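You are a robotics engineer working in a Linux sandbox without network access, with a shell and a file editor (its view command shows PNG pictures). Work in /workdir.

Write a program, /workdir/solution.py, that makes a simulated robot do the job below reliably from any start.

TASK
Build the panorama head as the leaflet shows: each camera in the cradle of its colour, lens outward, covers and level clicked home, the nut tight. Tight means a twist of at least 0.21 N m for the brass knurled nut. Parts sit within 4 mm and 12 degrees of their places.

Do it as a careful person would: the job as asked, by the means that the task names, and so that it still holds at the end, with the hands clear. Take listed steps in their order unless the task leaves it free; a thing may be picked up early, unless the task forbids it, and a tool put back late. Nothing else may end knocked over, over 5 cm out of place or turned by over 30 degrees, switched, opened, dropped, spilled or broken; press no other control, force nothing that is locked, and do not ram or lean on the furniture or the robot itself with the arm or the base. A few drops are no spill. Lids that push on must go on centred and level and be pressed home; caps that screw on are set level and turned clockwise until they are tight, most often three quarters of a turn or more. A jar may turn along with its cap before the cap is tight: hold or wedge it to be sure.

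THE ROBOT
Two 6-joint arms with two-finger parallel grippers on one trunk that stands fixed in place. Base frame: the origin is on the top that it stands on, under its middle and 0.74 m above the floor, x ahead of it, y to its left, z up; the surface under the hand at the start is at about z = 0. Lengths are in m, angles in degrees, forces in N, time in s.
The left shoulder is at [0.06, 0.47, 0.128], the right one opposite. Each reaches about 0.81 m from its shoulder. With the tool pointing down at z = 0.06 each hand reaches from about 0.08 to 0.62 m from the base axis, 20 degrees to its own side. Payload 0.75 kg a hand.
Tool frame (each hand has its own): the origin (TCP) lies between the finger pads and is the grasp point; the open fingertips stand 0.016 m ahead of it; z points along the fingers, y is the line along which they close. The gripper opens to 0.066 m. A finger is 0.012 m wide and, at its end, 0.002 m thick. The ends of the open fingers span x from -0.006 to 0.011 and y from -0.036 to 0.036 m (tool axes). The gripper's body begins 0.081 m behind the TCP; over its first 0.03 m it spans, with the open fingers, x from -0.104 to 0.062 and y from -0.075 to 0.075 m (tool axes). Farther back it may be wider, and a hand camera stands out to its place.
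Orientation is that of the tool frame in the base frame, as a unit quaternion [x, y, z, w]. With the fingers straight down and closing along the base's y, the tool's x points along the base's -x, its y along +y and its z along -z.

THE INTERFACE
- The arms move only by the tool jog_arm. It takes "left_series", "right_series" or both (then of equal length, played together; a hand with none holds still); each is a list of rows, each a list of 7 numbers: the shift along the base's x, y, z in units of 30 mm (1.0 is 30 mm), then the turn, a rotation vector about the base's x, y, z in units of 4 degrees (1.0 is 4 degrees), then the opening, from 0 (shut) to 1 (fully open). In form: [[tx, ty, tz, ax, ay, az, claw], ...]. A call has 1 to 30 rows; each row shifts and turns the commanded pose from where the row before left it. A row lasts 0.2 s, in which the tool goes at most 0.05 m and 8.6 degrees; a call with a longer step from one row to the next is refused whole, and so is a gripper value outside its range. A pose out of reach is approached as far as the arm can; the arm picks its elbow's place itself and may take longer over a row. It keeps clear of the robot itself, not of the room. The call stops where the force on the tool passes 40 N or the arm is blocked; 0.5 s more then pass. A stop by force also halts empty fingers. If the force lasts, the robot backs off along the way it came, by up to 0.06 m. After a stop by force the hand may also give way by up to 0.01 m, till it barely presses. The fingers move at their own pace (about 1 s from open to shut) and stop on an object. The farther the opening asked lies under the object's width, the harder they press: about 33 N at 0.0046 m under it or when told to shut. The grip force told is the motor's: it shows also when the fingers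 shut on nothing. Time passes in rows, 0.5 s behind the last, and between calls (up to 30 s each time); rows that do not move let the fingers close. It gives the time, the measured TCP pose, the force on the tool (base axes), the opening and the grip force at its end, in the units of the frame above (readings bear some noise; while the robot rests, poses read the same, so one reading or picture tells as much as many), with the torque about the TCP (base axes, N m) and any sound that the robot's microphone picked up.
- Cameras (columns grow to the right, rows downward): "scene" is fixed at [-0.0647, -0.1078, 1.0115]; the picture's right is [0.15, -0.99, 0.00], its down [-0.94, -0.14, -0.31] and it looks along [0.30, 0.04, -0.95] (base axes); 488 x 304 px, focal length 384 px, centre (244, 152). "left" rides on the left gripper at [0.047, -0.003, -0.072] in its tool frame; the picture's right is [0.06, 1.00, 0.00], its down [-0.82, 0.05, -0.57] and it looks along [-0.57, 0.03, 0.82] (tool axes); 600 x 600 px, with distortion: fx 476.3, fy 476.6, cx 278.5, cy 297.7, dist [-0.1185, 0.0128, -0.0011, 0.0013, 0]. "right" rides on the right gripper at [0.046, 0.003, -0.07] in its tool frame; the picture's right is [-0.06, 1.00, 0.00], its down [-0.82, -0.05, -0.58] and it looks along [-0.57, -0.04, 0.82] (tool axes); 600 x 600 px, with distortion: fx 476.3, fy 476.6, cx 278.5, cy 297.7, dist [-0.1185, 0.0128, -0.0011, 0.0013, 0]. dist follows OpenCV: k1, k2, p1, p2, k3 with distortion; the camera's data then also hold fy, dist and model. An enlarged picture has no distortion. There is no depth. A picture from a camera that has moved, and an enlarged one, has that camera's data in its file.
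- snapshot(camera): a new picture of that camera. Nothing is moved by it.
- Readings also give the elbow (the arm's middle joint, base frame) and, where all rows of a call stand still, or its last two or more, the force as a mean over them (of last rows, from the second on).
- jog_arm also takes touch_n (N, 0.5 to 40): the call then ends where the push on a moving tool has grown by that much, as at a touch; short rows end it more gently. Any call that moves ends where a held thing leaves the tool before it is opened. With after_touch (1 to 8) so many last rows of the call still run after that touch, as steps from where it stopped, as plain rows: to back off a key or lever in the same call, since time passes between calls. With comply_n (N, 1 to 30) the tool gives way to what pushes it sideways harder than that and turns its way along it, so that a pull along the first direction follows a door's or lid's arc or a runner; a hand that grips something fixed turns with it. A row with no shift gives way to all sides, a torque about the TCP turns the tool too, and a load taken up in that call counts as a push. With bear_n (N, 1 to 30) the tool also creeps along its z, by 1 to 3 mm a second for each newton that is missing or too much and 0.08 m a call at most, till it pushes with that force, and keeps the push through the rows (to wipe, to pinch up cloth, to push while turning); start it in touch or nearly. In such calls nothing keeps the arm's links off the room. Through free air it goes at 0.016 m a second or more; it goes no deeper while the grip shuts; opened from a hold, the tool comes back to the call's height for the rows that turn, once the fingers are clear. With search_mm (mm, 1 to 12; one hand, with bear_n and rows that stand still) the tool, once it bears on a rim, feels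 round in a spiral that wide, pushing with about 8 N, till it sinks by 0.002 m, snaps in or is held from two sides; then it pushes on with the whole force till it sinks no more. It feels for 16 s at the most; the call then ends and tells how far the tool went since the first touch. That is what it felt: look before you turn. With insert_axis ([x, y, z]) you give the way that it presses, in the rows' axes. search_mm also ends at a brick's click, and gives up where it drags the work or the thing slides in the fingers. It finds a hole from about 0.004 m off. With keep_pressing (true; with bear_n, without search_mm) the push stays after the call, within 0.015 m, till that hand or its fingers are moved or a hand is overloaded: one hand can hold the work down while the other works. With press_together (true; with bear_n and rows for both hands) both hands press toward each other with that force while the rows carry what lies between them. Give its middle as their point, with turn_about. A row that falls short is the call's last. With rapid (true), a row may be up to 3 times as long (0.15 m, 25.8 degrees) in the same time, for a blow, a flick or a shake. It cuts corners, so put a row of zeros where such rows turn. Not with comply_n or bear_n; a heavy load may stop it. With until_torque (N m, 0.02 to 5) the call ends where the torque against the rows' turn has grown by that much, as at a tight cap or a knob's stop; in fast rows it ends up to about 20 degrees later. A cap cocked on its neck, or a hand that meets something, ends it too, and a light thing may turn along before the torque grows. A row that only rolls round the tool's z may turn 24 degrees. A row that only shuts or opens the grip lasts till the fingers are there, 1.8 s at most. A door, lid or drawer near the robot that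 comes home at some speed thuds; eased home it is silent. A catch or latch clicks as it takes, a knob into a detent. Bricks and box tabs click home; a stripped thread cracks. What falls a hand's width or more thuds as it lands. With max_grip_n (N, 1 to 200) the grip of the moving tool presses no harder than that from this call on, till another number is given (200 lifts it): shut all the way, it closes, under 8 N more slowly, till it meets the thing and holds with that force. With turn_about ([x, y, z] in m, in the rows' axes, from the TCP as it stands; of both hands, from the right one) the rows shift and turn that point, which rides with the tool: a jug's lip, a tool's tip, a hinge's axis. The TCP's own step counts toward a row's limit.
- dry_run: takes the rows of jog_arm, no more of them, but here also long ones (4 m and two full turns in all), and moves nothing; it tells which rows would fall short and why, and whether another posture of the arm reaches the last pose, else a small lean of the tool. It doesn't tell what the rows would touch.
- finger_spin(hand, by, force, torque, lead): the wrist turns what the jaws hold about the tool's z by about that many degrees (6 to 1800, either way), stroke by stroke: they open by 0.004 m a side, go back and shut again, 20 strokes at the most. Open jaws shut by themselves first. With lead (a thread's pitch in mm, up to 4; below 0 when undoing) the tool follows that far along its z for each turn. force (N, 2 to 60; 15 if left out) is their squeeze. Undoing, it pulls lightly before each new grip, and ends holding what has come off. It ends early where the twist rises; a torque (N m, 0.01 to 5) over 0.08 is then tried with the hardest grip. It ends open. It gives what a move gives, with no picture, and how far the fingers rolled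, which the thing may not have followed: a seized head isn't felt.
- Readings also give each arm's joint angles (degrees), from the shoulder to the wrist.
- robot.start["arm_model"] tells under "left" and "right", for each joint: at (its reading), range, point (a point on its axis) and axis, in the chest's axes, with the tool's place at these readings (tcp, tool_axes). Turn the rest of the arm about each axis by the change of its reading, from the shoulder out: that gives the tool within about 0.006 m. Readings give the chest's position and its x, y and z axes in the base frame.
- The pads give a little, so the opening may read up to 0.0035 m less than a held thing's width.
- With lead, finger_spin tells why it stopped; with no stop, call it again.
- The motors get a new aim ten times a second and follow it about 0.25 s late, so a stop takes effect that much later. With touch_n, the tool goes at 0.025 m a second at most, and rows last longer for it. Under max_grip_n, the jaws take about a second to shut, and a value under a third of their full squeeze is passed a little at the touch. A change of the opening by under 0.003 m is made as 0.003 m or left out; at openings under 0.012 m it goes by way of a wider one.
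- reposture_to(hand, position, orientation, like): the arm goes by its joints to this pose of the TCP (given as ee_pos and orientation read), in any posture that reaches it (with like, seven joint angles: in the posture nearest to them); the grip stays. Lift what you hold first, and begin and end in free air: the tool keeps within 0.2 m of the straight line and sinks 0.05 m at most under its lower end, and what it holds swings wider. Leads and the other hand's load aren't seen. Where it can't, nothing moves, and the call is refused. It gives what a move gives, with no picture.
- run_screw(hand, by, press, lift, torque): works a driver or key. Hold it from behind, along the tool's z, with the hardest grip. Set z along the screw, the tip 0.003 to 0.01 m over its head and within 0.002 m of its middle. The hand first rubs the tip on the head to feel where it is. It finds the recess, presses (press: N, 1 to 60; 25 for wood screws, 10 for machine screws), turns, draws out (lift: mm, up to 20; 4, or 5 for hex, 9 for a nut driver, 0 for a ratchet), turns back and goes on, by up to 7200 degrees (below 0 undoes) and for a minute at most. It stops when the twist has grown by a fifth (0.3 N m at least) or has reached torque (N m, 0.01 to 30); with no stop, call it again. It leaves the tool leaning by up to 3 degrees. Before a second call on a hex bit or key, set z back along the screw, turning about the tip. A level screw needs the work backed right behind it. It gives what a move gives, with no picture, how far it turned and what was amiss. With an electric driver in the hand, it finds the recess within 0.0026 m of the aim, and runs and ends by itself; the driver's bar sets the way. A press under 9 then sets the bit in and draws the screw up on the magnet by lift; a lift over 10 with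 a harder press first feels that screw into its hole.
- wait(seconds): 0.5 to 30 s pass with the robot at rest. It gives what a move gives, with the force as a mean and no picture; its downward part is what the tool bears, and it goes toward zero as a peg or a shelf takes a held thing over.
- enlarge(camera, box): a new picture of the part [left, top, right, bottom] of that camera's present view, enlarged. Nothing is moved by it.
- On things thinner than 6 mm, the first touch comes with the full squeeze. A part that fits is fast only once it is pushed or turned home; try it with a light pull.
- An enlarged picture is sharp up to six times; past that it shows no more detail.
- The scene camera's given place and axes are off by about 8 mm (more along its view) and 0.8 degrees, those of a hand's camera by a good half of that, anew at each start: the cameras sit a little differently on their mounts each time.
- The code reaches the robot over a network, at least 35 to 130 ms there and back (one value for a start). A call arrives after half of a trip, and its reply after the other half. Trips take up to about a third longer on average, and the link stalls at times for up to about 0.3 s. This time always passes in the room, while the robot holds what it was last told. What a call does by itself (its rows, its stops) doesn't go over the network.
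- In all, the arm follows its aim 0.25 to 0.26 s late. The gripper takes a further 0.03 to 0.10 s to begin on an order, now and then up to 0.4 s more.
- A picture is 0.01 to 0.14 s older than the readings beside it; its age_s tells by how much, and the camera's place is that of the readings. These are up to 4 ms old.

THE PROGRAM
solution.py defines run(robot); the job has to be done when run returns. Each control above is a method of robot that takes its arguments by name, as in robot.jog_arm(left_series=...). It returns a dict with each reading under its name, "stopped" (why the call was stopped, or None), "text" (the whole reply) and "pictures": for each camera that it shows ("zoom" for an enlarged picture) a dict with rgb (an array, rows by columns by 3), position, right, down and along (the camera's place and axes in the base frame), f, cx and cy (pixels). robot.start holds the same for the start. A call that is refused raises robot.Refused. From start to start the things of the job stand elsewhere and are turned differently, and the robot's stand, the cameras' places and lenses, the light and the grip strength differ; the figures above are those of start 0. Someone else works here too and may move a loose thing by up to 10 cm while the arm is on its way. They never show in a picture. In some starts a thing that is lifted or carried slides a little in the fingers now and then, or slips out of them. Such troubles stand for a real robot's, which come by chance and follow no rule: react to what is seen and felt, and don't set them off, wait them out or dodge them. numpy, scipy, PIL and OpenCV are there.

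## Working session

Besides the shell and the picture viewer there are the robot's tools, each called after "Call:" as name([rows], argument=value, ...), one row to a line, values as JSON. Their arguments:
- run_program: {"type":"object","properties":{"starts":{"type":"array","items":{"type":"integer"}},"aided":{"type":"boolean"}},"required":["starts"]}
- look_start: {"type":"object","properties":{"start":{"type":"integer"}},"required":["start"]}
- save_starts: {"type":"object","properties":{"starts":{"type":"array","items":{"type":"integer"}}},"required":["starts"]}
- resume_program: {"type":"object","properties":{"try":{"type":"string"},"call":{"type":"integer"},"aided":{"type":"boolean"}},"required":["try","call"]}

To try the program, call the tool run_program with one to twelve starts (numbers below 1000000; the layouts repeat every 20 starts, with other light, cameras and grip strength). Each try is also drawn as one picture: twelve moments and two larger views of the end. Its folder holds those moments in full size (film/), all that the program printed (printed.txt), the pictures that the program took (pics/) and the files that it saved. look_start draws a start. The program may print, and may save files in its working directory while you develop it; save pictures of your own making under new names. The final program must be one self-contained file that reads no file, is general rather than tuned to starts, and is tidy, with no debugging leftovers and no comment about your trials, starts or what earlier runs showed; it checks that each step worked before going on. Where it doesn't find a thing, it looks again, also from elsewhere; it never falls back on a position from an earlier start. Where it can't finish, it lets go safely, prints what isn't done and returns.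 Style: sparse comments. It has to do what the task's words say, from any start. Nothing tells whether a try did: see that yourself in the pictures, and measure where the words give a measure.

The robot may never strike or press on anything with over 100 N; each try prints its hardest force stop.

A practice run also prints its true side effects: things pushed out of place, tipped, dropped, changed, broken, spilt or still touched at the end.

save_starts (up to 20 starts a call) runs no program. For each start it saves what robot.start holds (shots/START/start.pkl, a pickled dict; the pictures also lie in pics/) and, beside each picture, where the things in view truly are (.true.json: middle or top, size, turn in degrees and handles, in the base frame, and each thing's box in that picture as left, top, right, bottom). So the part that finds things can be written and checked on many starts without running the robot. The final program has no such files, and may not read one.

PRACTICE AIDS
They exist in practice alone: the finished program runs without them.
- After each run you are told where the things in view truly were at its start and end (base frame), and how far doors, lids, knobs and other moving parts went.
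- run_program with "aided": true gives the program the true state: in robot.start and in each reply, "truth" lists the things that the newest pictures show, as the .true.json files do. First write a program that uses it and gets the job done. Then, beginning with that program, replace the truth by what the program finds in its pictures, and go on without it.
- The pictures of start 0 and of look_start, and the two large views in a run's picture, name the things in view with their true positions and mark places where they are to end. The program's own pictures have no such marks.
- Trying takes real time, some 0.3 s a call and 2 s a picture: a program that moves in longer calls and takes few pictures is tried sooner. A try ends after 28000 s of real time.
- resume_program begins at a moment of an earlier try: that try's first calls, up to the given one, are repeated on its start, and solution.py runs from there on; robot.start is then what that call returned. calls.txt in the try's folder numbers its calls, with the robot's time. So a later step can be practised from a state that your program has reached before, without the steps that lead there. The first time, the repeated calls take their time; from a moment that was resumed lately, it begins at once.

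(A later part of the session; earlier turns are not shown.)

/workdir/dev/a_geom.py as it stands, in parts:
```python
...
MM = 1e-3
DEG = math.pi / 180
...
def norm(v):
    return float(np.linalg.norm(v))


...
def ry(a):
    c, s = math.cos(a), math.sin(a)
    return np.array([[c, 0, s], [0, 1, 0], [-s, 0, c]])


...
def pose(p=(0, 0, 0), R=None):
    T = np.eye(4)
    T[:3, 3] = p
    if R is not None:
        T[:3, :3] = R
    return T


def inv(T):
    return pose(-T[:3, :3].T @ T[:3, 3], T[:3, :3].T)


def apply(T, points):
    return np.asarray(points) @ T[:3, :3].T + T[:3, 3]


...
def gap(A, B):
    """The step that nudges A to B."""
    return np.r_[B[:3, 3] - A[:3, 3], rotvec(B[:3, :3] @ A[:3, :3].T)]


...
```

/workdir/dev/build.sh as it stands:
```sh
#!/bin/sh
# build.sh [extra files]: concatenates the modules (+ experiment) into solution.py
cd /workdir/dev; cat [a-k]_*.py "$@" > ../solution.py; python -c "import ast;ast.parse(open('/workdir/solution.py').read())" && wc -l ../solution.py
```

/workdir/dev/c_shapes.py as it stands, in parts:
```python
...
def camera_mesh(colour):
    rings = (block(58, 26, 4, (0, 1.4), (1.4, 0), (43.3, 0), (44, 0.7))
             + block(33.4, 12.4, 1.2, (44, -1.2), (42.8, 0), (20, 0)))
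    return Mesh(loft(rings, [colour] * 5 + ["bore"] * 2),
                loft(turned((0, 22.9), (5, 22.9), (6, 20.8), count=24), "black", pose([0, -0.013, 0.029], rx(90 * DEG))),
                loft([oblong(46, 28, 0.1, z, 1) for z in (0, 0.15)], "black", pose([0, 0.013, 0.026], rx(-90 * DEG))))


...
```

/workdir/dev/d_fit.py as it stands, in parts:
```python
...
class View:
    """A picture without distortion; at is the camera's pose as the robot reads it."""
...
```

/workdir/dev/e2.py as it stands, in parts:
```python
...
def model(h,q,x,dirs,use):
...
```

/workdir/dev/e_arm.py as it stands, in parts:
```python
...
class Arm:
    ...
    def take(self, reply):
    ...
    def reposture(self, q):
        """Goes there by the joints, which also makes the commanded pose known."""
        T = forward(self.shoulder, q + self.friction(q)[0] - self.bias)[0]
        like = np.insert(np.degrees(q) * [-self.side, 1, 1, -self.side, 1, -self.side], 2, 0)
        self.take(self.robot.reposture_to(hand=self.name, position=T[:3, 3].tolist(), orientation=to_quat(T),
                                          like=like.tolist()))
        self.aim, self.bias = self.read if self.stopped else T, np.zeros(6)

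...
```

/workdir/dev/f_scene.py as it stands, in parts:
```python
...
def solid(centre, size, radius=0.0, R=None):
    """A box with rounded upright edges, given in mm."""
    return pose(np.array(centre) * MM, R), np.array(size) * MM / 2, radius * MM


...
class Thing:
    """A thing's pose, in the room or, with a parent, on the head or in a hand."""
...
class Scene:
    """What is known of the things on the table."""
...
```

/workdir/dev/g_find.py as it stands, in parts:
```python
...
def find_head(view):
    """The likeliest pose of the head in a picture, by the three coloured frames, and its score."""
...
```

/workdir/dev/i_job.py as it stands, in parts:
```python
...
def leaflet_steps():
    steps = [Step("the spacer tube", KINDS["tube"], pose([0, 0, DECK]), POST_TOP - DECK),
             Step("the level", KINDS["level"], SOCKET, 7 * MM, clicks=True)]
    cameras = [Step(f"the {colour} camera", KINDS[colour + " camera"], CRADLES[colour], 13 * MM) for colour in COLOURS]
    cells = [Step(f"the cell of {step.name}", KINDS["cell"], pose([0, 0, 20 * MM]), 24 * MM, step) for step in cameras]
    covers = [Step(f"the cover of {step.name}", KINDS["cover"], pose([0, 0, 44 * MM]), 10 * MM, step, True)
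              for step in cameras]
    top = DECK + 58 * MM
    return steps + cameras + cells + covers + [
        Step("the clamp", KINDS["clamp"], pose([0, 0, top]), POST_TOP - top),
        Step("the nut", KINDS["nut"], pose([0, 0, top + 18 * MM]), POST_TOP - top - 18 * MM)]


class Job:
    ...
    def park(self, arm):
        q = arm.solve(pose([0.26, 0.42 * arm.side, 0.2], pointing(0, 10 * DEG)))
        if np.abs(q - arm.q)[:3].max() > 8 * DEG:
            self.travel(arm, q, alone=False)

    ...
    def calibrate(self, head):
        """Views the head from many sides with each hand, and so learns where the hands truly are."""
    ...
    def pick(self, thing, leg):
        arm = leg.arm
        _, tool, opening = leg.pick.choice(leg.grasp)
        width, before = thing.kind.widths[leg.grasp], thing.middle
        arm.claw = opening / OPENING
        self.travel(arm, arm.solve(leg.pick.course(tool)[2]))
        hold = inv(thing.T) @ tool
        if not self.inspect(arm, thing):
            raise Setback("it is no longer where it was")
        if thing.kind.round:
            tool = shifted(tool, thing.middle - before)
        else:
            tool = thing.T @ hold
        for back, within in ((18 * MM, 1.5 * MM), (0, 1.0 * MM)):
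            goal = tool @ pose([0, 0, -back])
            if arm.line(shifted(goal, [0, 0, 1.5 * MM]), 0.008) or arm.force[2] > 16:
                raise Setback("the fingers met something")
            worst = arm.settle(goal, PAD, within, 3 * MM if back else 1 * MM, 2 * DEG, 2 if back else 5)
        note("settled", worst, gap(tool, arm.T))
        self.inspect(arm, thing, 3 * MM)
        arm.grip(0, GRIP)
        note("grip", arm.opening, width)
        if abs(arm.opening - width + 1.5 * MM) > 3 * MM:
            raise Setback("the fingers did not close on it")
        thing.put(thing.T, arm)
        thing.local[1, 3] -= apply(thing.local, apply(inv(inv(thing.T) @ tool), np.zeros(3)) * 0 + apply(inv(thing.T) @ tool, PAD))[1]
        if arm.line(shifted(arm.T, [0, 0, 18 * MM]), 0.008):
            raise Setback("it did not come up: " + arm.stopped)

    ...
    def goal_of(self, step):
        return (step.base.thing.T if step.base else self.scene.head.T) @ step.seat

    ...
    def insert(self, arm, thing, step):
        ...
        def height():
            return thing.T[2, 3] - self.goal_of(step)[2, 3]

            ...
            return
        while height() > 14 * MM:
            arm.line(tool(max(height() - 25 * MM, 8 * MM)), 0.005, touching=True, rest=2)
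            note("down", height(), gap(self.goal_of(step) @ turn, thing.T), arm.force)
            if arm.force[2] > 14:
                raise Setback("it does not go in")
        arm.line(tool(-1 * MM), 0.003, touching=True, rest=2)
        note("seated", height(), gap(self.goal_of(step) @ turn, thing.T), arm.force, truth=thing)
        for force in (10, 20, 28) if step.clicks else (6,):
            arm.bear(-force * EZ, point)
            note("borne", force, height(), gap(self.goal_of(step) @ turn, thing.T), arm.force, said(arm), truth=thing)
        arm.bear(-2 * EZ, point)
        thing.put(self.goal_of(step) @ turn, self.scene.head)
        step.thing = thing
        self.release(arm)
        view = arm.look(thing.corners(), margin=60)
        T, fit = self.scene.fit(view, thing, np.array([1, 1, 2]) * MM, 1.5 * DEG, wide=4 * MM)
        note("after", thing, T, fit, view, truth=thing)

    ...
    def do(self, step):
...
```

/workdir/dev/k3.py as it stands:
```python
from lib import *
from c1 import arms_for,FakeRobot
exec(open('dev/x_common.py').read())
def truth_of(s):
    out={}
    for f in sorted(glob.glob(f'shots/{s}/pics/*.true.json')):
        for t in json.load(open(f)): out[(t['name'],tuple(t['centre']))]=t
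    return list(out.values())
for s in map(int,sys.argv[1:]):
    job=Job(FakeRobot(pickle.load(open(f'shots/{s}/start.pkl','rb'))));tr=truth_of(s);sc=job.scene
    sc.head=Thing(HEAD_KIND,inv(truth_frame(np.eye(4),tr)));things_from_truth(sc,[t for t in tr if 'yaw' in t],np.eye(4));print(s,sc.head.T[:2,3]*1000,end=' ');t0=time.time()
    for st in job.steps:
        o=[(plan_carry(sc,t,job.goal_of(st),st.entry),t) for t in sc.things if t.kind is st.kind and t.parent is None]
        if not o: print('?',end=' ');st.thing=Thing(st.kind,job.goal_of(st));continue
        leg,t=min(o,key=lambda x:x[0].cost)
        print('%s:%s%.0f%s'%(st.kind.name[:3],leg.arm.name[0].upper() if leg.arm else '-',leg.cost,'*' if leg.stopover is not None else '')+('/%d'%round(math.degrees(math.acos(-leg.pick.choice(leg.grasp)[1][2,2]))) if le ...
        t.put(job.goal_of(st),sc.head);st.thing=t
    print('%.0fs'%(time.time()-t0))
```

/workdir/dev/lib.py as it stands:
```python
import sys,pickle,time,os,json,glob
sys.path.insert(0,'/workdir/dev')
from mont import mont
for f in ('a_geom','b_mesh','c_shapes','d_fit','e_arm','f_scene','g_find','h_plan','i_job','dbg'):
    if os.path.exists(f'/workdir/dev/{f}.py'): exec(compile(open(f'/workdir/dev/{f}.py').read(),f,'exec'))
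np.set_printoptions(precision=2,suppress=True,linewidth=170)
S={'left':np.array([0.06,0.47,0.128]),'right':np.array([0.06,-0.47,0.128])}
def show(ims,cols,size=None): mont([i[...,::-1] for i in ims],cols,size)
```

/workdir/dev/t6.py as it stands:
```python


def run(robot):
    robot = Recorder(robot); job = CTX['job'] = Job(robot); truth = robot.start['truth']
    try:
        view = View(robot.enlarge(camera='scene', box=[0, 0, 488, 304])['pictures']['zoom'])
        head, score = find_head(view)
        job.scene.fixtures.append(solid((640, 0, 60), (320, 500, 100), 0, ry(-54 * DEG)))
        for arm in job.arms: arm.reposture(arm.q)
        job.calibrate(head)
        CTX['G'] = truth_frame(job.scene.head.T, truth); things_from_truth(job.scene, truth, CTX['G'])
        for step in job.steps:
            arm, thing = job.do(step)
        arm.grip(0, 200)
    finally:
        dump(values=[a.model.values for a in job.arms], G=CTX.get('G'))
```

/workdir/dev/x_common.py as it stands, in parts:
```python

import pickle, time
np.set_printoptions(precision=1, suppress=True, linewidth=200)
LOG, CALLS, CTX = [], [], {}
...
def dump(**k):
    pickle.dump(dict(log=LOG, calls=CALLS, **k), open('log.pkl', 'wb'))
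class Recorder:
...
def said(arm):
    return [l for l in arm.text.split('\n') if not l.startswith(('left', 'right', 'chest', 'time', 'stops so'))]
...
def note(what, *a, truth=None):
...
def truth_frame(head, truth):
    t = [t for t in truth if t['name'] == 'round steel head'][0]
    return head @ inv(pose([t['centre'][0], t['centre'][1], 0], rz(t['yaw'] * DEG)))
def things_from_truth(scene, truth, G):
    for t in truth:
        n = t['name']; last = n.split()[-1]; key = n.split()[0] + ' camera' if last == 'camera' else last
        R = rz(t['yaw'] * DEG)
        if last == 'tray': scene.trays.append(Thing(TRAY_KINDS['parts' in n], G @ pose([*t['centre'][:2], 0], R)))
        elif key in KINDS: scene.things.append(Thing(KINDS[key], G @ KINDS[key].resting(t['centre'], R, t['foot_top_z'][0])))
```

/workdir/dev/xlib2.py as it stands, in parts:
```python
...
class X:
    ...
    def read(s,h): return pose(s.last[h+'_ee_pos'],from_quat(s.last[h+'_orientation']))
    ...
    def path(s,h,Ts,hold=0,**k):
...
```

```bash
cd /workdir && python - <<'E'
import json,glob
for f in sorted(glob.glob('shots/2/pics/*.true.json')):
    d=json.load(open(f)); print(f,[(k,type(v).__name__) for k,v in d.items()])
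d=json.load(open('shots/2/pics/000_scene.true.json'))
for k,v in d.items():
    if isinstance(v,list):
        for t in v: print(t)
    else: print(k,v)
E
ls start0/pics shots/2/pics; cat dev/mont.py
```

```text
shots/2/pics/000_left.true.json [('time_s', 'float'), ('things', 'list')]
shots/2/pics/000_right.true.json [('time_s', 'float'), ('things', 'list')]
shots/2/pics/000_scene.true.json [('time_s', 'float'), ('things', 'list')]
time_s 0.0
{'name': 'round steel head', 'centre': [0.368, 0.0, 0.052], 'size': [0.176, 0.176, 0.104], 'yaw': -90.0, 'tilt': 0, 'foot_top_z': [0.0, 0.104], 'box': [204, 144, 260, 203]}
{'name': 'red mini camera', 'centre': [0.282, 0.198, 0.026], 'size': [0.058, 0.032, 0.044], 'yaw': 77.0, 'tilt': 0, 'foot_top_z': [0.004, 0.048], 'box': [213, 233, 224, 255]}
{'name': 'yellow power cell', 'centre': [0.345, 0.163, 0.021], 'size': [0.032, 0.011, 0.034], 'yaw': 42.0, 'tilt': 0, 'foot_top_z': [0.004, 0.038]}
{'name': 'green mini camera', 'centre': [0.401, 0.244, 0.026], 'size': [0.058, 0.032, 0.044], 'yaw': -23.0, 'tilt': 0, 'foot_top_z': [0.004, 0.048], 'box': [140, 223, 165, 256]}
{'name': 'yellow power cell', 'centre': [0.278, 0.324, 0.021], 'size': [0.032, 0.011, 0.034], 'yaw': 4.0, 'tilt': 0, 'foot_top_z': [0.004, 0.038]}
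{'name': 'blue mini camera', 'centre': [0.467, 0.263, 0.026], 'size': [0.058, 0.032, 0.044], 'yaw': -92.0, 'tilt': 0, 'foot_top_z': [0.004, 0.048], 'box': [109, 214, 138, 247]}
{'name': 'yellow power cell', 'centre': [0.414, 0.304, 0.021], 'size': [0.032, 0.011, 0.034], 'yaw': -80.0, 'tilt': 0, 'foot_top_z': [0.004, 0.038], 'box': [124, 248, 139, 269]}
{'name': 'silver spacer tube', 'centre': [0.338, -0.169, 0.033], 'size': [0.028, 0.027, 0.058], 'yaw': -90.0, 'tilt': 0, 'foot_top_z': [0.004, 0.062], 'box': [263, 117, 275, 138]}
{'name': 'orange three-armed clamp', 'centre': [0.445, -0.193, 0.013], 'size': [0.116, 0.102, 0.018], 'yaw': 7.0, 'tilt': 0, 'foot_top_z': [0.004, 0.022], 'box': [215, 100, 253, 132]}
{'name': 'black cell cover', 'centre': [0.291, -0.164, 0.011], 'size': [0.042, 0.021, 0.013], 'yaw': 51.0, 'tilt': 0, 'foot_top_z': [0.004, 0.017], 'box': [274, 135, 291, 147]}
{'name': 'black cell cover', 'centre': [0.148, -0.245, 0.007], 'size': [0.042, 0.021, 0.013], 'yaw': -146.0, 'tilt': 0, 'foot_top_z': [0.0, 0.013], 'box': [335, 139, 352, 149]}
{'name': 'black cell cover', 'centre': [0.075, -0.316, 0.007], 'size': [0.042, 0.021, 0.013], 'yaw': -56.0, 'tilt': 0, 'foot_top_z': [0.0, 0.013], 'box': [373, 130, 385, 145]}
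{'name': 'brass knurled nut', 'centre': [0.391, -0.324, 0.012], 'size': [0.03, 0.03, 0.016], 'yaw': -169.0, 'tilt': 3, 'foot_top_z': [0.004, 0.021], 'box': [273, 86, 283, 96]}
{'name': 'white bubble level', 'centre': [0.369, -0.279, 0.015], 'size': [0.022, 0.022, 0.022], 'yaw': -67.0, 'tilt': 0, 'foot_top_z': [0.004, 0.026], 'box': [273, 98, 281, 108]}
{'name': 'green camera tray', 'centre': [0.385, 0.224, 0.007], 'size': [0.21, 0.27, 0.014], 'yaw': -93.0, 'tilt': 0, 'foot_top_z': [0.0, 0.014], 'box': [91, 180, 240, 304]}
{'name': 'green clamp parts tray', 'centre': [0.368, -0.235, 0.005], 'size': [0.21, 0.27, 0.009], 'yaw': -90.0, 'tilt': 0, 'foot_top_z': [0.0, 0.009], 'box': [213, 79, 328, 160]}
shots/2/pics:
000_left.json
000_left.png
000_left.true.json
000_right.json
000_right.png
000_right.true.json
000_scene.json
000_scene.png
000_scene.true.json

start0/pics:
000_left.json
000_left.png
000_right.json
000_right.png
000_scene.json
000_scene.png
import sys,cv2,numpy as np,glob
def mont(ims,cols,size=None,out='/workdir/pics/a.png'):
    ims=[cv2.imread(i) if isinstance(i,str) else i for i in ims]
    if size: ims=[cv2.resize(i,(size,int(size*i.shape[0]/i.shape[1])),interpolation=cv2.INTER_AREA if size<i.shape[1] else cv2.INTER_CUBIC) for i in ims]
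    H=max(i.shape[0] for i in ims);W=max(i.shape[1] for i in ims)
    rows=(len(ims)+cols-1)//cols
    M=np.zeros((rows*H,cols*W,3),np.uint8)
    for k,i in enumerate(ims): M[k//cols*H:k//cols*H+i.shape[0],k%cols*W:k%cols*W+i.shape[1]]=i
    cv2.imwrite(out,M)
if __name__=='__main__':
    cols=int(sys.argv[1]);size=int(sys.argv[2]);mont(sys.argv[3:],cols,size)
```

View /workdir/start0/pics/000_scene.png

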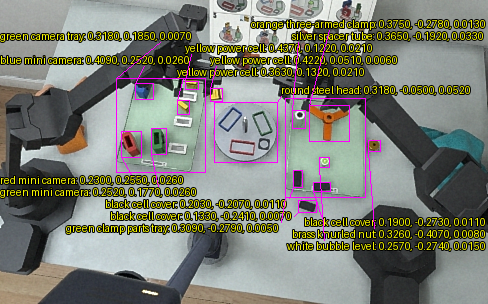

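```bash
cd /workdir && sed -i "s/for t in json.load(open(f)): out/for t in json.load(open(f))['things']: out/" dev/k3.py && timeout 560 python dev/k3.py 2 3 8 11
```

```text
2 [368.   0.] tub:R1/8 lev:R0/0 blu:L0/0 gre:L4/15 red:L0/8 cel:L1/0 cel:L4/15 cel:L1/0 cov:R3/15 cov:R1/0 cov:R1/8 cla:R1/8 nut:R0/8 3s
3 [318.  50.] tub:R1/15 lev:R0/0 blu:L0/8 gre:L3/8 red:L0/0 cel:L1/0 cel:L1/0 cel:L1/0 cov:R5/23 cov:R0/0 cov:R1/8 cla:R2/15 nut:R3/15 5s
8 [411.  -6.] tub:R1/15 lev:R5*/0 blu:L4/8 gre:L1/0 red:L3/23 cel:L6/15 cel:L1/0 cel:L6/23 cov:R0/0 cov:R2/15 cov:R3/15 cla:R2/15 nut:R1/15 5s
11 [409.  33.] tub:R2/23 lev:R0/0 blu:L0/8 gre:L4/15 red:L0/0 cel:L1/0 cel:L4/15 cel:L1/0 cov:L3/23 cov:R3/8 cov:R2/15 cla:R4/15 nut:R2/23 8s
```

```bash
cd /workdir && sh dev/build.sh x_common.py t6.py
```

```text
1523 ../solution.py
```

Call:
run_program(starts=[2], aided=true)

```text
start 2: the program crashed; ended at 551 s after 337 calls; force stops 0; side effects: none; picture: runs/014_start2/film.png
truly, at the start (base frame, m): round steel head middle [0.368, 0.0, 0.052], turned -90.0 degrees; red mini camera middle [0.282, 0.198, 0.026], turned 77.0 degrees; yellow power cell middle [0.345, 0.163, 0.021], turned 42.0 degrees; green mini camera middle [0.401, 0.244, 0.026], turned -23.0 degrees; yellow power cell middle [0.278, 0.324, 0.021], turned 4.0 degrees; blue mini camera middle [0.467, 0.263, 0.026], turned -92.0 degrees; yellow power cell middle [0.414, 0.304, 0.021], turned -80.0 degrees; silver spacer tube middle [0.338, -0.169, 0.033], turned -90.0 degrees; orange three-armed clamp middle [0.445, -0.193, 0.013], turned 7.0 degrees; black cell cover middle [0.291, -0.164, 0.011], turned 51.0 degrees; black cell cover middle [0.148, -0.245, 0.007], turned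 -146.0 degrees; black cell cover middle [0.075, -0.316, 0.007], turned -56.0 degrees; brass knurled nut middle [0.391, -0.324, 0.012], turned -169.0 degrees; white bubble level middle [0.369, -0.279, 0.015], turned -67.0 degrees; green camera tray middle [0.385, 0.224, 0.007], turned -93.0 degrees; green clamp parts tray middle [0.368, -0.235, 0.005], turned -90.0 degrees
truly, at the end (base frame, m): round steel head middle [0.368, 0.0, 0.052], turned -90.0 degrees; red mini camera middle [0.314, 0.001, 0.036], turned -90.0 degrees; yellow power cell middle [0.393, 0.045, 0.05], turned -28.0 degrees; green mini camera middle [0.396, -0.046, 0.036], turned 30.0 degrees; yellow power cell middle [0.317, 0.002, 0.05], turned 90.0 degrees; blue mini camera middle [0.395, 0.048, 0.036], turned 150.0 degrees; yellow power cell middle [0.395, -0.044, 0.05], turned -150.0 degrees; silver spacer tube middle [0.368, 0.0, 0.043], turned -79.0 degrees; orange three-armed clamp middle [0.445, -0.193, 0.013], turned 7.0 degrees; black cell cover middle [0.272, -0.214, 0.011], turned 51.0 degrees; black cell cover middle [0.394, 0.045, 0.065], turned 150.0 degrees; black cell cover middle [0.075, -0.316, 0.007], turned -56.0 degrees; white bubble level middle [0.335, -0.057, 0.025], turned -46.0 degrees; green clamp parts tray middle [0.368, -0.235, 0.005], turned -90.0 degrees; towel middle [0.351, 0.515, 0.029], its own corners [[0.446, 0.472, 0.005], [0.413, 0.565, 0.001], [0.267, 0.523, 0.001], [0.308, 0.459, 0.001]], 29% lying open; green camera tray middle [0.385, 0.224, 0.007], turned -92.0 degrees
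[ 1.   0.5 -0.6  0.4  0.2  0.1] [-2.9  5.2  5.2] [] | true-est [0.  0.1 0.1] tilt 1 z [0.033, 0.067]
 291 after #61 cell found 0.71/170 [ 0.7  0.5 -0.5 -0.3  0.4 -0.2] | true-est [ 1.1  1.5 -0.5] tilt 0 z [0.033, 0.067]
 291 PLAN the cover of the blue camera right 2.9 False 15.0
 295 inspect #62 cover found 0.69/220 [ 0.2  0.3 -0.1 -0.2 -0.1 -0.3]
 301 settled 0.9 [-0.1 -0.5 -0.9 -0.2  0.3 -0. ]
 302 inspect #63 cover found 0.63/220 [-0.1 -0.2  0.1  0.   0.1  0. ]
 303 grip 41.4mm 42.0mm
 307 in hand #64 cover found 1.00/175 [ 0.2 -0.9 -0.  -2.2  1.4  0.5]
 307 head #65 head found 0.78/100 [ 1.  -0.6  0.2  0.1  0.  -0.1]
 307 base #66 blue camera found 0.76/123 [ 0.  -0.1 -0.  -0.   0.   0.2]
 309 in hand #67 cover found 0.98/176 [ 0.2  0.4 -0.3  2.  -1.5 -0.3]
 309 head #68 head found 0.62/122 [-0.5  0.2  0.4  0.  -0.   0.2]
 309 base #69 blue camera found 0.69/103 [ 0.7 -0.1 -0.1  0.1  0.  -0.1]
 319 aimed 1.4 22.2mm
 325 aimed 1.6 10.2mm [ 0.4 -0.3 10.2  1.  -1.7 -0.1] | true-est [-0.4  0.3  0.4] tilt 2 z [0.068, 0.082]
 326 entered 8.8mm [-0.8 -1.4  8.8  0.6 -1.2 -0.1] [-1.4 -1.7  0.9] | true-est [-0.1  0.4  0.9] tilt 2 z [0.067, 0.081]
 327 seated 0.9mm [ 0.2  0.2  0.9  0.3  0.  -0.1] [-6.5 -8.7 -0.5] | true-est [-1.3  0.8  0.7] tilt 1 z [0.059, 0.073]
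 328 borne 10 0.4mm [-0.1 -0.1  0.4  0.1  0.2 -0.1] [ 0.2  0.9 11.1] [] | true-est [-1.1  0.   1.2] tilt 1 z [0.059, 0.072]
 329 borne 20 -0.8mm [-0.6 -0.4 -0.8 -0.1  0.2  0. ] [ 1.4  2.6 17.6] ['heard: snap'] | true-est [-0.6  0.3  1.5] tilt 0 z [0.058, 0.071]
 330 borne 28 -1.7mm [-0.8 -0.3 -1.7  0.   0.3  0.1] [ 2.   3.1 21.9] [] | true-est [-0.4  0.3  2.4] tilt 0 z [0.058, 0.071]
 334 after #70 cover found 0.93/220 [-1.1 -0.2 -0.3 -0.5  0.3  0.2] | true-est [-1.1 -0.1  0.7] tilt 0 z [0.058, 0.071]
 334 PLAN the cover of the green camera right 0.8 False 0.0mm
 337 inspect #71 cover found 0.02/220 [ 0.7  5.5  0.3  0.1 -0.1  0.8]
Traceback (most recent call last):
  File "solution.py", line 1520, in run
    arm, thing = job.do(step)
                 ~~~~~~^^^^^^
  File "solution.py", line 1462, in do
    self.pick(thing, leg)
    ~~~~~~~~~^^^^^^^^^^^^
  File "solution.py", line 1328, in pick
    raise Setback("it is no longer where it was")
<run_path>.Setback: it is no longer where it was
```

```bash
cd /workdir && cat runs/014_start2/printed.txt | cut -c1-190 | head -150
```

```text
  33 PLAN the spacer tube right 0.6 False 7.5
  35 inspect #0 tube found 0.91/132 [ 0.1 -0.3 -0.5  0.2 -0.1  1. ]
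  37 settled 0.6 [-0.4  0.2  0.5 -0.3  0.   0.2]
  38 inspect #1 tube found 0.91/142 [-0.2  0.3 -0.1 -0.   0.   0.3]
  39 grip 26.9mm 28.0mm
  43 in hand #2 tube found 0.94/139 [ 0.7 -0.8  0.2 -0.2 -0.2 -0.4]
  43 head #3 head found 0.97/267 [-0.2 -0.1 -0.3 -0.   0.   0. ]
  45 in hand #4 tube found 0.94/145 [ 0.   0.   0.   0.  -0.1 -0.6]
  45 head #5 head found 0.98/260 [ 0.4 -0.3 -0.1 -0.  -0.  -0. ]
  46 aimed 0.6 93.8mm
  49 aimed 0.3 92.7mm [ 0.1  0.2 92.7  0.4 -0.  -0.6] | true-est [-0.3  0.4  0.7] tilt 0 z [0.107, 0.164]
  50 entered 85.1mm [-0.4 -1.4 85.1 -0.4  0.3 -0.7] [1.1 2.  2. ] | true-est [-1.   0.6  0.3] tilt 1 z [0.099, 0.157]
  51 down 59.1mm [ 0.1 -0.  59.1 -0.3  0.3 -1. ] [5.9 8.8 1.5]
  52 down 34.6mm [ 0.7  0.1 34.6 -0.2  0.2 -0.7] [5.4 7.6 0.5]
  53 down 5.4mm [-0.7 -0.8  5.4 -0.3  0.1 -0.6] [1.9 3.  1.5]
  54 seated -0.4mm [ 0.6 -0.6 -0.4 -0.   0.  -1. ] [-0.2  0.5  8. ] | true-est [-0.8  0.9  0.8] tilt 0 z [0.014, 0.072]
  55 borne 6 -1.2mm [ 1.   0.3 -1.2  0.2 -0.1 -1. ] [ 2.   4.3 10.1] [] | true-est [-1.2  0.1  1.5] tilt 0 z [0.014, 0.072]
  59 after #6 tube found 0.98/84 [ 0.2  0.1 -0.3  0.5 -0.4  0.1] | true-est [-0.2  0.4  0.4] tilt 0 z [0.014, 0.072]
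  59 PLAN the level right 24.4mm False 0.0mm
  61 inspect #7 level found 0.93/198 [-0.3 -0.2 -0.4  0.1  0.1  0.5]
  68 settled 0.7 [ 0.4  0.1  0.7  0.3 -0.3 -0. ]
  69 inspect #8 level found 0.91/206 [ 0.2  0.   0.2 -0.   0.   0.5]
  70 grip 20.7mm 22.0mm
  73 in hand #9 level found 0.85/201 [ 0.1 -0.4  0.1 -0.1 -0.1  0.1]
  73 head #10 head found 0.96/254 [-0.  -0.1  0.   0.  -0.  -0. ]
  75 in hand #11 level found 0.87/199 [-0.  -0.  -0.  -0.1  0.  -0. ]
  75 head #12 head found 0.66/145 [ 0.  -0.5  0.2 -0.   0.  -0.1]
  78 aimed 0.7 11.4mm
  84 aimed 2.2 8.7mm [-0.1  1.1  8.7  0.3 -0.7  0.5] | true-est [-0.7  1.   0.4] tilt 1 z [0.022, 0.045]
  85 entered 5.6mm [-1.1 -1.1  5.6 -0.6 -0.2  0.5] [-1.1 -2.1  2.6] | true-est [-0.8  0.  -0.5] tilt 0 z [0.019, 0.041]
  86 seated 0.9mm [ 0.4  0.4  0.9  0.  -0.3  0.3] [1.4 1.9 9. ] | true-est [-0.4  0.6  0.3] tilt 0 z [0.015, 0.037]
  87 borne 10 0.7mm [ 0.3  0.4  0.7  0.2 -0.2  0.3] [-0.7 -0.8 11.5] [] | true-est [-0.2  0.7  0.4] tilt 0 z [0.015, 0.037]
  88 borne 20 -0.3mm [ 0.6  0.5 -0.3  0.2 -0.2  0.3] [ 0.5  1.  17.1] ['heard: snap'] | true-est [-0.5  0.6  0.4] tilt 0 z [0.014, 0.036]
  89 borne 28 -3.3mm [ 0.2 -0.1 -3.3 -0.  -0.2  0.3] [ 1.6  2.3 19.3] [] | true-est [-0.2  1.1  3.4] tilt 0 z [0.014, 0.036]
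  93 after #13 level found 0.97/172 [ 0.   0.5  0.2  0.1 -0.  -0.1] | true-est [0.  1.  0.1] tilt 0 z [0.014, 0.036]
  93 PLAN the blue camera left 6.6mm False 0.0mm
  96 inspect #14 blue camera found 0.83/137 [ 1.2 -0.4  0.2  0.1 -0.  -0.5]
  99 settled 0.7 [-0.5  0.4  0.6  0.2  0.5 -0.1]
 100 inspect #15 blue camera found 0.81/134 [ 0.1 -0.   0.1  0.3 -0.1  0.2]
 101 grip 57.5mm 58.0mm
 105 in hand #16 blue camera found 0.79/141 [ 0.2  0.2  0.   0.1  0.3 -0.1]
 105 head #17 head found 0.99/141 [-0.3  0.9  0.1  0.   0.   0.2]
 107 in hand #18 blue camera found 0.72/141 [ 0.   0.1  0.   0.1 -0.   0. ]
 107 head #19 head found 0.95/207 [ 0.3 -0.  -0.1  0.1  0.1  0. ]
 112 aimed 0.8 14.9mm
 118 aimed 3.4 13.6mm [-1.3 -0.4 13.6 -0.7 -0.1  0. ] | true-est [ 0.6  0.7 -0.4] tilt 1 z [0.027, 0.072]
 119 entered 12.5mm [-1.8  0.2 12.5 -0.4  0.1  0. ] [-2.2  2.7 -0. ] | true-est [ 0.   1.2 -0.3] tilt 1 z [0.026, 0.071]
 120 seated 0.2mm [-0.1  0.2  0.2  0.  -0.4  0. ] [-1.3  1.7  6.8] | true-est [-0.4  0.3 -0. ] tilt 0 z [0.014, 0.058]
 121 borne 6 -0.1mm [ 0.   0.1 -0.1 -0.1 -0.5  0. ] [ 3.9 -5.2 13.9] [] | true-est [-0.6  0.4  0.3] tilt 0 z [0.014, 0.058]
 125 after #20 blue camera found 0.90/123 [ 0.3  0.7  0.1 -0.1 -0.5  0.2] | true-est [-0.7  0.5  0.2] tilt 0 z [0.014, 0.058]
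 125 PLAN the green camera left 4.0 False 15.0
 127 inspect #21 green camera found 0.84/176 [ 1.2  0.1  0.2  0.2 -0.   0.4]
 131 settled 0.7 [-0.3 -0.4 -0.7  0.2 -0.  -0.1]
 132 inspect #22 green camera found 0.77/174 [ 0.2 -0.3 -0.1 -0.1  0.   0. ]
 133 grip 57.5mm 58.0mm
 137 in hand #23 green camera found 0.77/174 [ 0.1 -0.6  0.2 -0.2  0.  -0.1]
 137 head #24 head found 1.00/40 [-0.6  0.4 -0.1  0.   0.   0. ]
 139 in hand #25 green camera found 0.77/174 [ 0.  -0.   0.   0.  -0.1  0.1]
 139 head #26 head found 0.79/177 [ 0.3 -0.4 -0.  -0.1  0.  -0.1]
 140 aimed 0.7 17.5mm
 146 aimed 5.0 19.1mm [ 1.7  0.8 19.1  0.1 -1.2 -0.3] | true-est [0.5 0.9 0.2] tilt 1 z [0.033, 0.078]
 147 entered 7.3mm [ 0.5  0.3  7.3  0.7 -0.7  0.1] [-2.7  4.7 -0.5] | true-est [0.4 0.7 0.1] tilt 1 z [0.021, 0.066]
 148 seated 2.5mm [ 1.  -0.8  2.5 -0.2 -0.1  0.1] [ 1.  -1.9 -1.5] | true-est [0.7 0.4 0.8] tilt 0 z [0.017, 0.061]
 149 borne 6 0.1mm [ 0.3  0.6  0.1  0.1  0.1 -0.1] [0.1 0.  5.3] [] | true-est [0.4 0.2 0.2] tilt 0 z [0.014, 0.058]
 153 after #27 green camera found 0.77/150 [ 0.2  0.7 -0.2 -0.3 -0.1 -0.2] | true-est [0.7 0.7 0.3] tilt 0 z [0.014, 0.058]
 153 PLAN the red camera left 0.3 False 0.0mm
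 156 inspect #28 red camera found 0.68/184 [ 1.  -0.1  0.3  0.   0.1 -0. ]
 164 settled 1.4 [ 1.  -1.  -1.   0.1  0.2 -0.1]
 165 inspect #29 red camera found 0.77/179 [ 0.  -0.   0.1 -0.1 -0.1 -0. ]
 166 grip 57.5mm 58.0mm
 170 in hand #30 red camera found 0.79/179 [ 0.2 -0.2  0.1 -0.1  0.1 -0.1]
 170 head #31 head found 0.89/177 [-0.2  0.2 -0.1  0.   0.   0.1]
 172 in hand #32 red camera found 0.75/179 [-0.  -0.  -0.1 -0.1  0.   0.1]
 172 head #33 head found 0.67/123 [ 0.6 -0.3 -0.  -0.  -0.   0. ]
 176 aimed 0.6 17.7mm
 182 aimed 0.6 16.3mm [ 0.4 -0.5 16.3 -0.3 -0.9 -0.2] | true-est [ 0.5  0.5 -0. ] tilt 1 z [0.03, 0.075]
 183 entered 12.7mm [ 0.4 -0.5 12.7 -0.3 -0.9 -0.1] [ 0.7 -1.6  1.5] | true-est [0.5 0.5 0.6] tilt 1 z [0.026, 0.071]
 184 seated 0.1mm [-0.1 -0.5  0.1 -0.4 -0.1 -0.1] [ 0.4 -1.7  7.4] | true-est [-0.3  0.5  0. ] tilt 1 z [0.014, 0.059]
 185 borne 6 -0.3mm [-0.2 -0.9 -0.3 -0.5 -0.1 -0.2] [ 2.3 -6.3 12.3] [] | true-est [-0.2  0.8  0.4] tilt 0 z [0.014, 0.058]
 189 after #34 red camera found 0.77/154 [ 0.2  0.3  0.1 -0.  -0.4 -0.1] | true-est [-0.4  1.1  0.2] tilt 0 z [0.014, 0.058]
 189 PLAN the cell of the blue camera left 1.2 False 0.0mm
 192 inspect #35 cell found 0.99/216 [ 0.5 -0.2  0.2 -0.1 -0.2 -0.4]
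 199 settled 1.8 [-0.   0.5 -1.8 -0.   0.2  0.4]
 200 inspect #36 cell found 0.99/218 [ 0.1 -0.3 -0.2 -0.  -0.1  0. ]
 201 grip 31.3mm 32.0mm
 204 in hand #37 cell found 0.94/202 [ 0.   0.4  0.8  0.3  0.8 -0.3]
 204 head #38 head found 0.80/136 [-0.5  0.1 -0.  -0.2  0.1  0. ]
 204 base #39 blue camera found 0.76/129 [-0.   0.1  0.1 -0.   0.   0. ]
 206 in hand #40 cell found 0.99/201 [ 0.   0.  -0.1  0.1 -0.1 -0. ]
 206 head #41 head found 0.67/103 [ 0.2 -0.1  0.  -0.   0.   0.1]
 206 base #42 blue camera found 0.92/65 [-0.   0.2  0.2  0.1 -0.  -0. ]
 209 aimed 0.9 27.0mm
 215 aimed 2.2 27.7mm [ 1.2 -0.2 27.7 -0.3 -1.   0.1] | true-est [ 0.1  0.5 -0.3] tilt 1 z [0.061, 0.096]
 216 entered 25.0mm [ 1.4  0.9 25.   0.2 -0.9  0.1] [ 0.7 -1.   1.8] | true-est [-0.2  0.5  0.4] tilt 1 z [0.058, 0.093]
 217 down 9.0mm [ 0.7 -0.2  9.  -0.3 -0.2  0.2] [ 0.7 -1.1  2.1]
 218 seated -0.4mm [ 1.  -0.5 -0.4 -0.3 -0.2 -0.2] [ 1.1 -0.9  4.2] | true-est [ 0.   0.9 -0.2] tilt 0 z [0.033, 0.067]
 219 borne 6 -0.4mm [ 1.1 -0.5 -0.4 -0.3 -0.2 -0.2] [-0.4 -0.6  9.1] [] | true-est [-0.1  0.9 -0.2] tilt 0 z [0.033, 0.067]
 223 after #43 cell found 0.72/165 [ 0.8  0.3 -0.5 -0.2  0.5 -0.3] | true-est [ 1.   0.4 -0.6] tilt 0 z [0.033, 0.067]
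 223 PLAN the cell of the green camera left 3.9 False 15.0
 226 inspect #44 cell found 0.99/218 [ 1.3 -0.   0.3  0.3 -0.5  0.1]
 229 settled 0.9 [ 0.5  0.7  0.9  0.2 -0.1 -0. ]
 230 inspect #45 cell found 1.00/220 [-0.1 -0.  -0.1  0.1 -0.1  0.1]
 231 grip 31.3mm 32.0mm
 235 in hand #46 cell found 0.96/204 [-0.3 -0.1  0.3 -0.6  0.7 -0.5]
 235 head #47 head found 0.95/81 [ 0.2  0.8 -0.1 -0.  -0.  -0.4]
 235 base #48 green camera found 1.00/157 [-0.   0.1  0.   0.1  0.  -0. ]
 237 in hand #49 cell found 0.99/202 [-0.2  0.1  0.2 -0.1  0.3 -0.2]
 237 head #50 head found 0.63/112 [-0.6 -0.7  0.1 -0.  -0.   0.3]
 237 base #51 green camera found 0.76/107 [ 0.3  0.6 -0.1 -0.1 -0.  -0.2]
 238 aimed 0.9 29.8mm
 244 aimed 2.7 23.3mm [ 0.5  1.  23.3  0.3 -0.2 -0. ] | true-est [0.6 0.2 0.9] tilt 0 z [0.057, 0.092]
 245 entered 23.2mm [ 0.3  1.6 23.2  0.5 -0.2 -0. ] [-4.2  6.8 -1.4] | true-est [-0.2  0.6  1. ] tilt 1 z [0.057, 0.092]
 246 down 11.0mm [ 0.8 -0.6 11.  -0.3 -0.1  0.1] [-2.2  2.4  0.4]
 247 seated -1.2mm [ 0.9 -0.5 -1.2  0.  -0.4 -0.1] [ 3.5 -5.7 10.2] | true-est [0.3 0.6 0.4] tilt 0 z [0.033, 0.067]
 248 borne 6 -1.2mm [ 0.6 -0.  -1.2  0.1 -0.3 -0. ] [-3.6  5.3  4.4] [] | true-est [0.5 1.2 0.4] tilt 0 z [0.033, 0.067]
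 252 after #52 cell found 0.94/154 [ 0.2  0.5 -1.3  0.1  0.1 -0.2] | true-est [ 1.   0.1 -0.8] tilt 0 z [0.033, 0.067]
 252 PLAN the cell of the red camera left 1.2 False 0.0mm
 255 inspect #53 cell found 0.99/193 [ 0.8 -0.5  0.5 -0.1 -0.   0.4]
 259 settled 0.4 [ 0.3  0.2  0.3  0.4  0.7 -0. ]
 260 inspect #54 cell found 0.98/196 [ 0.2 -0.3 -0.1 -0.   0.   0. ]
 261 grip 31.3mm 32.0mm
 265 in hand #55 cell found 0.96/203 [ 0.6 -0.2  0.  -0.1 -0.2 -0.1]
 265 head #56 head found 0.82/160 [ 0.1 -0.1 -0.1 -0.  -0.  -0.1]
 265 base #57 red camera found 0.73/132 [ 0.   0.2  0.  -0.  -0.  -0.1]
 267 in hand #58 cell found 0.99/201 [-0.   0.  -0.   0.1  0.   0.1]
 267 head #59 head found 0.73/112 [ 0.1  0.1 -0.3  0.  -0.   0. ]
 267 base #60 red camera found 0.94/78 [ 0.   0.  -0.  -0.  -0.  -0.1]
 277 aimed 3.2 29.8mm
 283 aimed 1.9 25.3mm [-0.6  0.1 25.3  0.1  0.  -0.1] | true-est [0.7 0.4 0.2] tilt 1 z [0.059, 0.093]
 284 entered 22.9mm [ 0.1 -0.7 22.9  0.   0.  -0. ] [ 0.7 -1.2  2.1] | true-est [-0.   0.2  0.6] tilt 1 z [0.056, 0.091]
 285 down 9.3mm [1.5 0.5 9.3 0.  0.  0.1] [ 0.1 -2.   2.1]
 286 seated -0.5mm [ 0.9  0.4 -0.5  0.3  0.1  0.1] [-0.7  0.9  1.2] | true-est [0.1 0.1 0.1] tilt 1 z [0.033, 0.067]
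 287 borne 6 -0.6mm [ 1.   0.5 -0.6  0.4  0.2  0.1] [-2.9  5.2  5.2] [] | true-est [0.  0.1 0.1] tilt 1 z [0.033, 0.067]
 291 after #61 cell found 0.71/170 [ 0.7  0.5 -0.5 -0.3  0.4 -0.2] | true-est [ 1.1  1.5 -0.5] tilt 0 z [0.033, 0.067]
 291 PLAN the cover of the blue camera right 2.9 False 15.0
 295 inspect #62 cover found 0.69/220 [ 0.2  0.3 -0.1 -0.2 -0.1 -0.3]
 301 settled 0.9 [-0.1 -0.5 -0.9 -0.2  0.3 -0. ]
 302 inspect #63 cover found 0.63/220 [-0.1 -0.2  0.1  0.   0.1  0. ]
 303 grip 41.4mm 42.0mm
 307 in hand #64 cover found 1.00/175 [ 0.2 -0.9 -0.  -2.2  1.4  0.5]
 307 head #65 head found 0.78/100 [ 1.  -0.6  0.2  0.1  0.  -0.1]
 307 base #66 blue camera found 0.76/123 [ 0.  -0.1 -0.  -0.   0.   0.2]
 309 in hand #67 cover found 0.98/176 [ 0.2  0.4 -0.3  2.  -1.5 -0.3]
 309 head #68 head found 0.62/122 [-0.5  0.2  0.4  0.  -0.   0.2]
 309 base #69 blue camera found 0.69/103 [ 0.7 -0.1 -0.1  0.1  0.  -0.1]
 319 aimed 1.4 22.2mm
 325 aimed 1.6 10.2mm [ 0.4 -0.3 10.2  1.  -1.7 -0.1] | true-est [-0.4  0.3  0.4] tilt 2 z [0.068, 0.082]
 326 entered 8.8mm [-0.8 -1.4  8.8  0.6 -1.2 -0.1] [-1.4 -1.7  0.9] | true-est [-0.1  0.4  0.9] tilt 2 z [0.067, 0.081]
 327 seated 0.9mm [ 0.2  0.2  0.9  0.3  0.  -0.1] [-6.5 -8.7 -0.5] | true-est [-1.3  0.8  0.7] tilt 1 z [0.059, 0.073]
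 328 borne 10 0.4mm [-0.1 -0.1  0.4  0.1  0.2 -0.1] [ 0.2  0.9 11.1] [] | true-est [-1.1  0.   1.2] tilt 1 z [0.059, 0.072]
```

View /workdir/runs/014_start2/film.png

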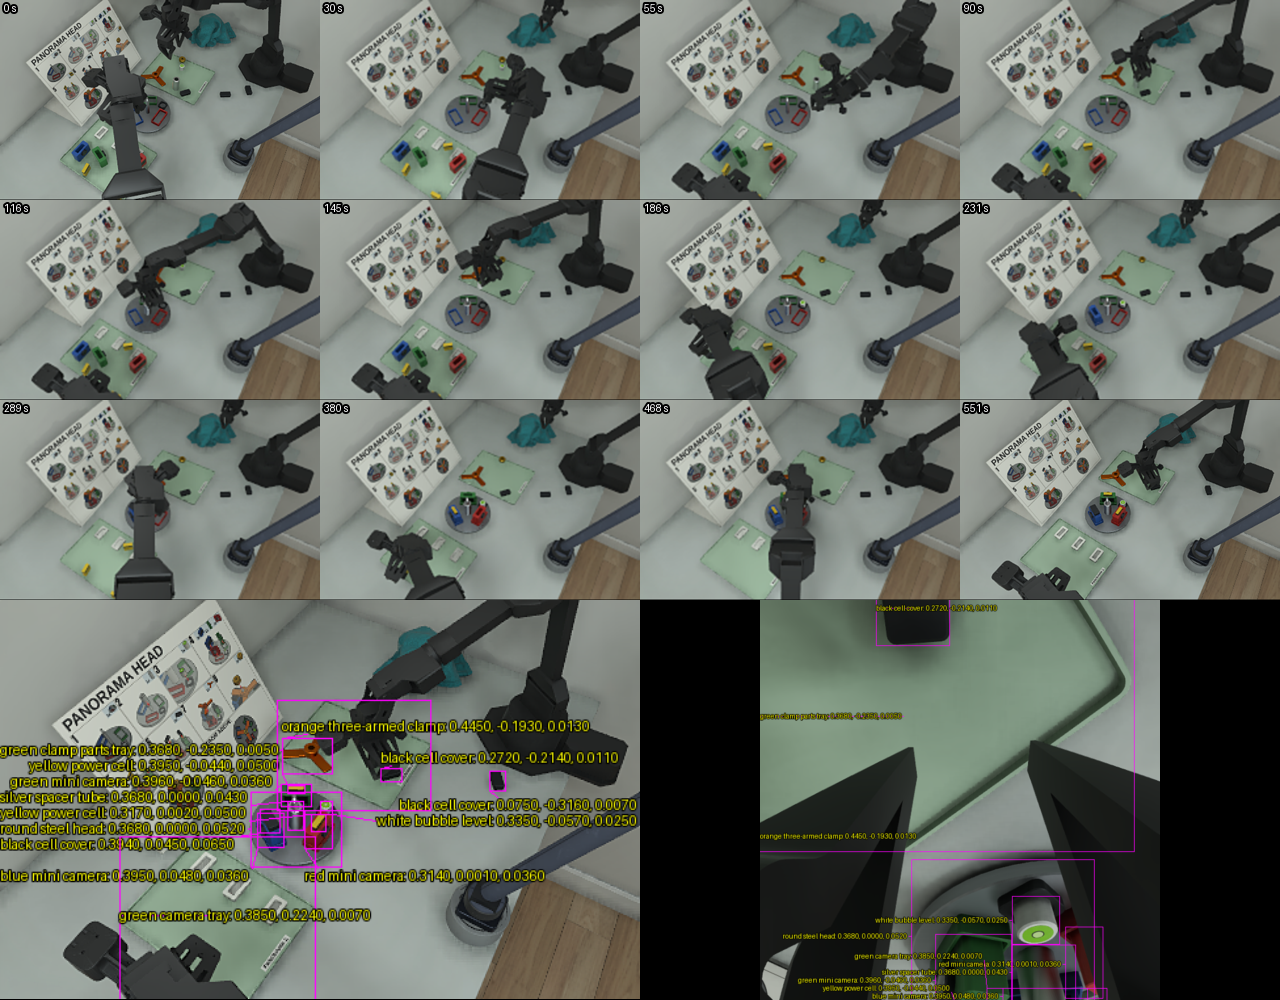

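```bash
cd /workdir
python - <<'E'
import re
p='/workdir/dev/i_job.py'; s=open(p).read()
s=s.replace("pose([0, 0, 20 * MM]), 24 * MM, step)","pose([0, 0, 19 * MM]), 25 * MM, step)")
s=s.replace("thing.local[1, 3] -= apply(thing.local, apply(inv(inv(thing.T) @ tool), np.zeros(3)) * 0 + apply(inv(thing.T) @ tool, PAD))[1]","thing.local[1, 3] -= apply(thing.local @ hold, PAD)[1]")
s=s.replace("""            note("borne", force, height(), gap(self.goal_of(step) @ turn, thing.T), arm.force, said(arm), truth=thing)
""","""            note("borne", force, height(), gap(self.goal_of(step) @ turn, thing.T), arm.force, said(arm), truth=thing)
            if "heard" in arm.text:
                break
""")
s=s.replace("for force in (10, 20, 28) if","for force in (10, 15, 20, 25, 30) if")
open(p,'w').write(s)
p='/workdir/dev/c_shapes.py'; s=open(p).read()
s=s.replace("(42.8, 0), (20, 0)","(42.8, 0), (19, 0)")
open(p,'w').write(s)
E
cat >> dev/x_common.py <<'E'
POINTS = {}
def checkpoint(job):
    sc = job.scene; owner = lambda t: None if t.parent is None else 'head' if t.parent is sc.head else job.arms.index(t.parent)
    POINTS[len(CALLS) + CTX.get('first', 0)] = pickle.dumps(dict(
        start=CTX['start'], G=CTX.get('G'), arms=[(a.model.values, a.aim, a.bias, a.claw) for a in job.arms], head=sc.head.T, fixtures=sc.fixtures,
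        trays=[(TRAY_KINDS.index(t.kind), t.local) for t in sc.trays], things=[(t.kind.name, t.local, owner(t)) for t in sc.things],
        steps=[None if s.thing is None else sc.things.index(s.thing) for s in job.steps]))
    pickle.dump(POINTS, open('points.pkl', 'wb')); print('checkpoint', len(CALLS) + CTX.get('first', 0))
def small_start(start):
    s = {k: v for k, v in start.items() if k != 'pictures'}
    s['pictures'] = {k: dict(v, rgb=v['rgb'][::2, ::2].copy()) for k, v in start['pictures'].items()}
    return s
def restore(robot, run, call):
    d = pickle.loads(pickle.load(open('/workdir/runs/%s/points.pkl' % run, 'rb'))[call]); now = robot.start
    robot.start = CTX['start'] = d['start']; CTX['G'] = d['G']; CTX['first'] = call; job = CTX['job'] = Job(robot); sc = job.scene
    for a, (a.model.values, a.aim, a.bias, a.claw) in zip(job.arms, d['arms']): a.take(now)
    sc.head = Thing(HEAD_KIND, d['head']); sc.fixtures = d['fixtures']; sc.trays = [Thing(TRAY_KINDS[k], T) for k, T in d['trays']]
    sc.things = [Thing(KINDS[n], T, None if o is None else sc.head if o == 'head' else job.arms[o]) for n, T, o in d['things']]
    for s, k in zip(job.steps, d['steps']): s.thing = None if k is None else sc.things[k]
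    return job
E
cat > dev/t7.py <<'E'


def refresh(job):
    for arm in job.arms: job.park(arm)
    job.robot.snapshot(camera='scene'); sc = Scene(job.arms); things_from_truth(sc, job.robot.truth, CTX['G'])
    for new in sc.things:
        same = [t for t in job.scene.things if t.kind is new.kind]
        if min(norm(t.middle - new.middle) for t in same) > 0.012:
            lost = [t for t in same if t.parent is None and min(norm(t.middle - o.middle) for o in sc.things) > 0.012]
            min(lost, key=lambda t: norm(t.middle - new.middle)).put(new.T)


def run(robot):
    robot = Recorder(robot); job = CTX['job'] = Job(robot); truth = robot.start['truth']; CTX['start'] = small_start(robot.start)
    print(os.getcwd(), os.path.exists('/workdir/runs/014_start2/log.pkl'))
    try:
        view = View(robot.enlarge(camera='scene', box=[0, 0, 488, 304])['pictures']['zoom'])
        head, score = find_head(view)
        job.scene.fixtures.append(solid((640, 0, 60), (320, 500, 100), 0, ry(-54 * DEG)))
        for arm in job.arms: arm.reposture(arm.q)
        job.calibrate(head)
        CTX['G'] = truth_frame(job.scene.head.T, truth); things_from_truth(job.scene, truth, CTX['G'])
        for step in job.steps[:-1]:
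            for attempt in range(2):
                try:
                    job.do(step); break
                except Setback as e:
                    print('SETBACK', e); refresh(job)
            checkpoint(job)
    finally:
        dump(values=[a.model.values for a in job.arms], G=CTX.get('G'))
E
sed -i 's/^import pickle, time$/import pickle, time, os/' dev/x_common.py
sh dev/build.sh x_common.py t7.py
```

```text
1560 ../solution.py
```

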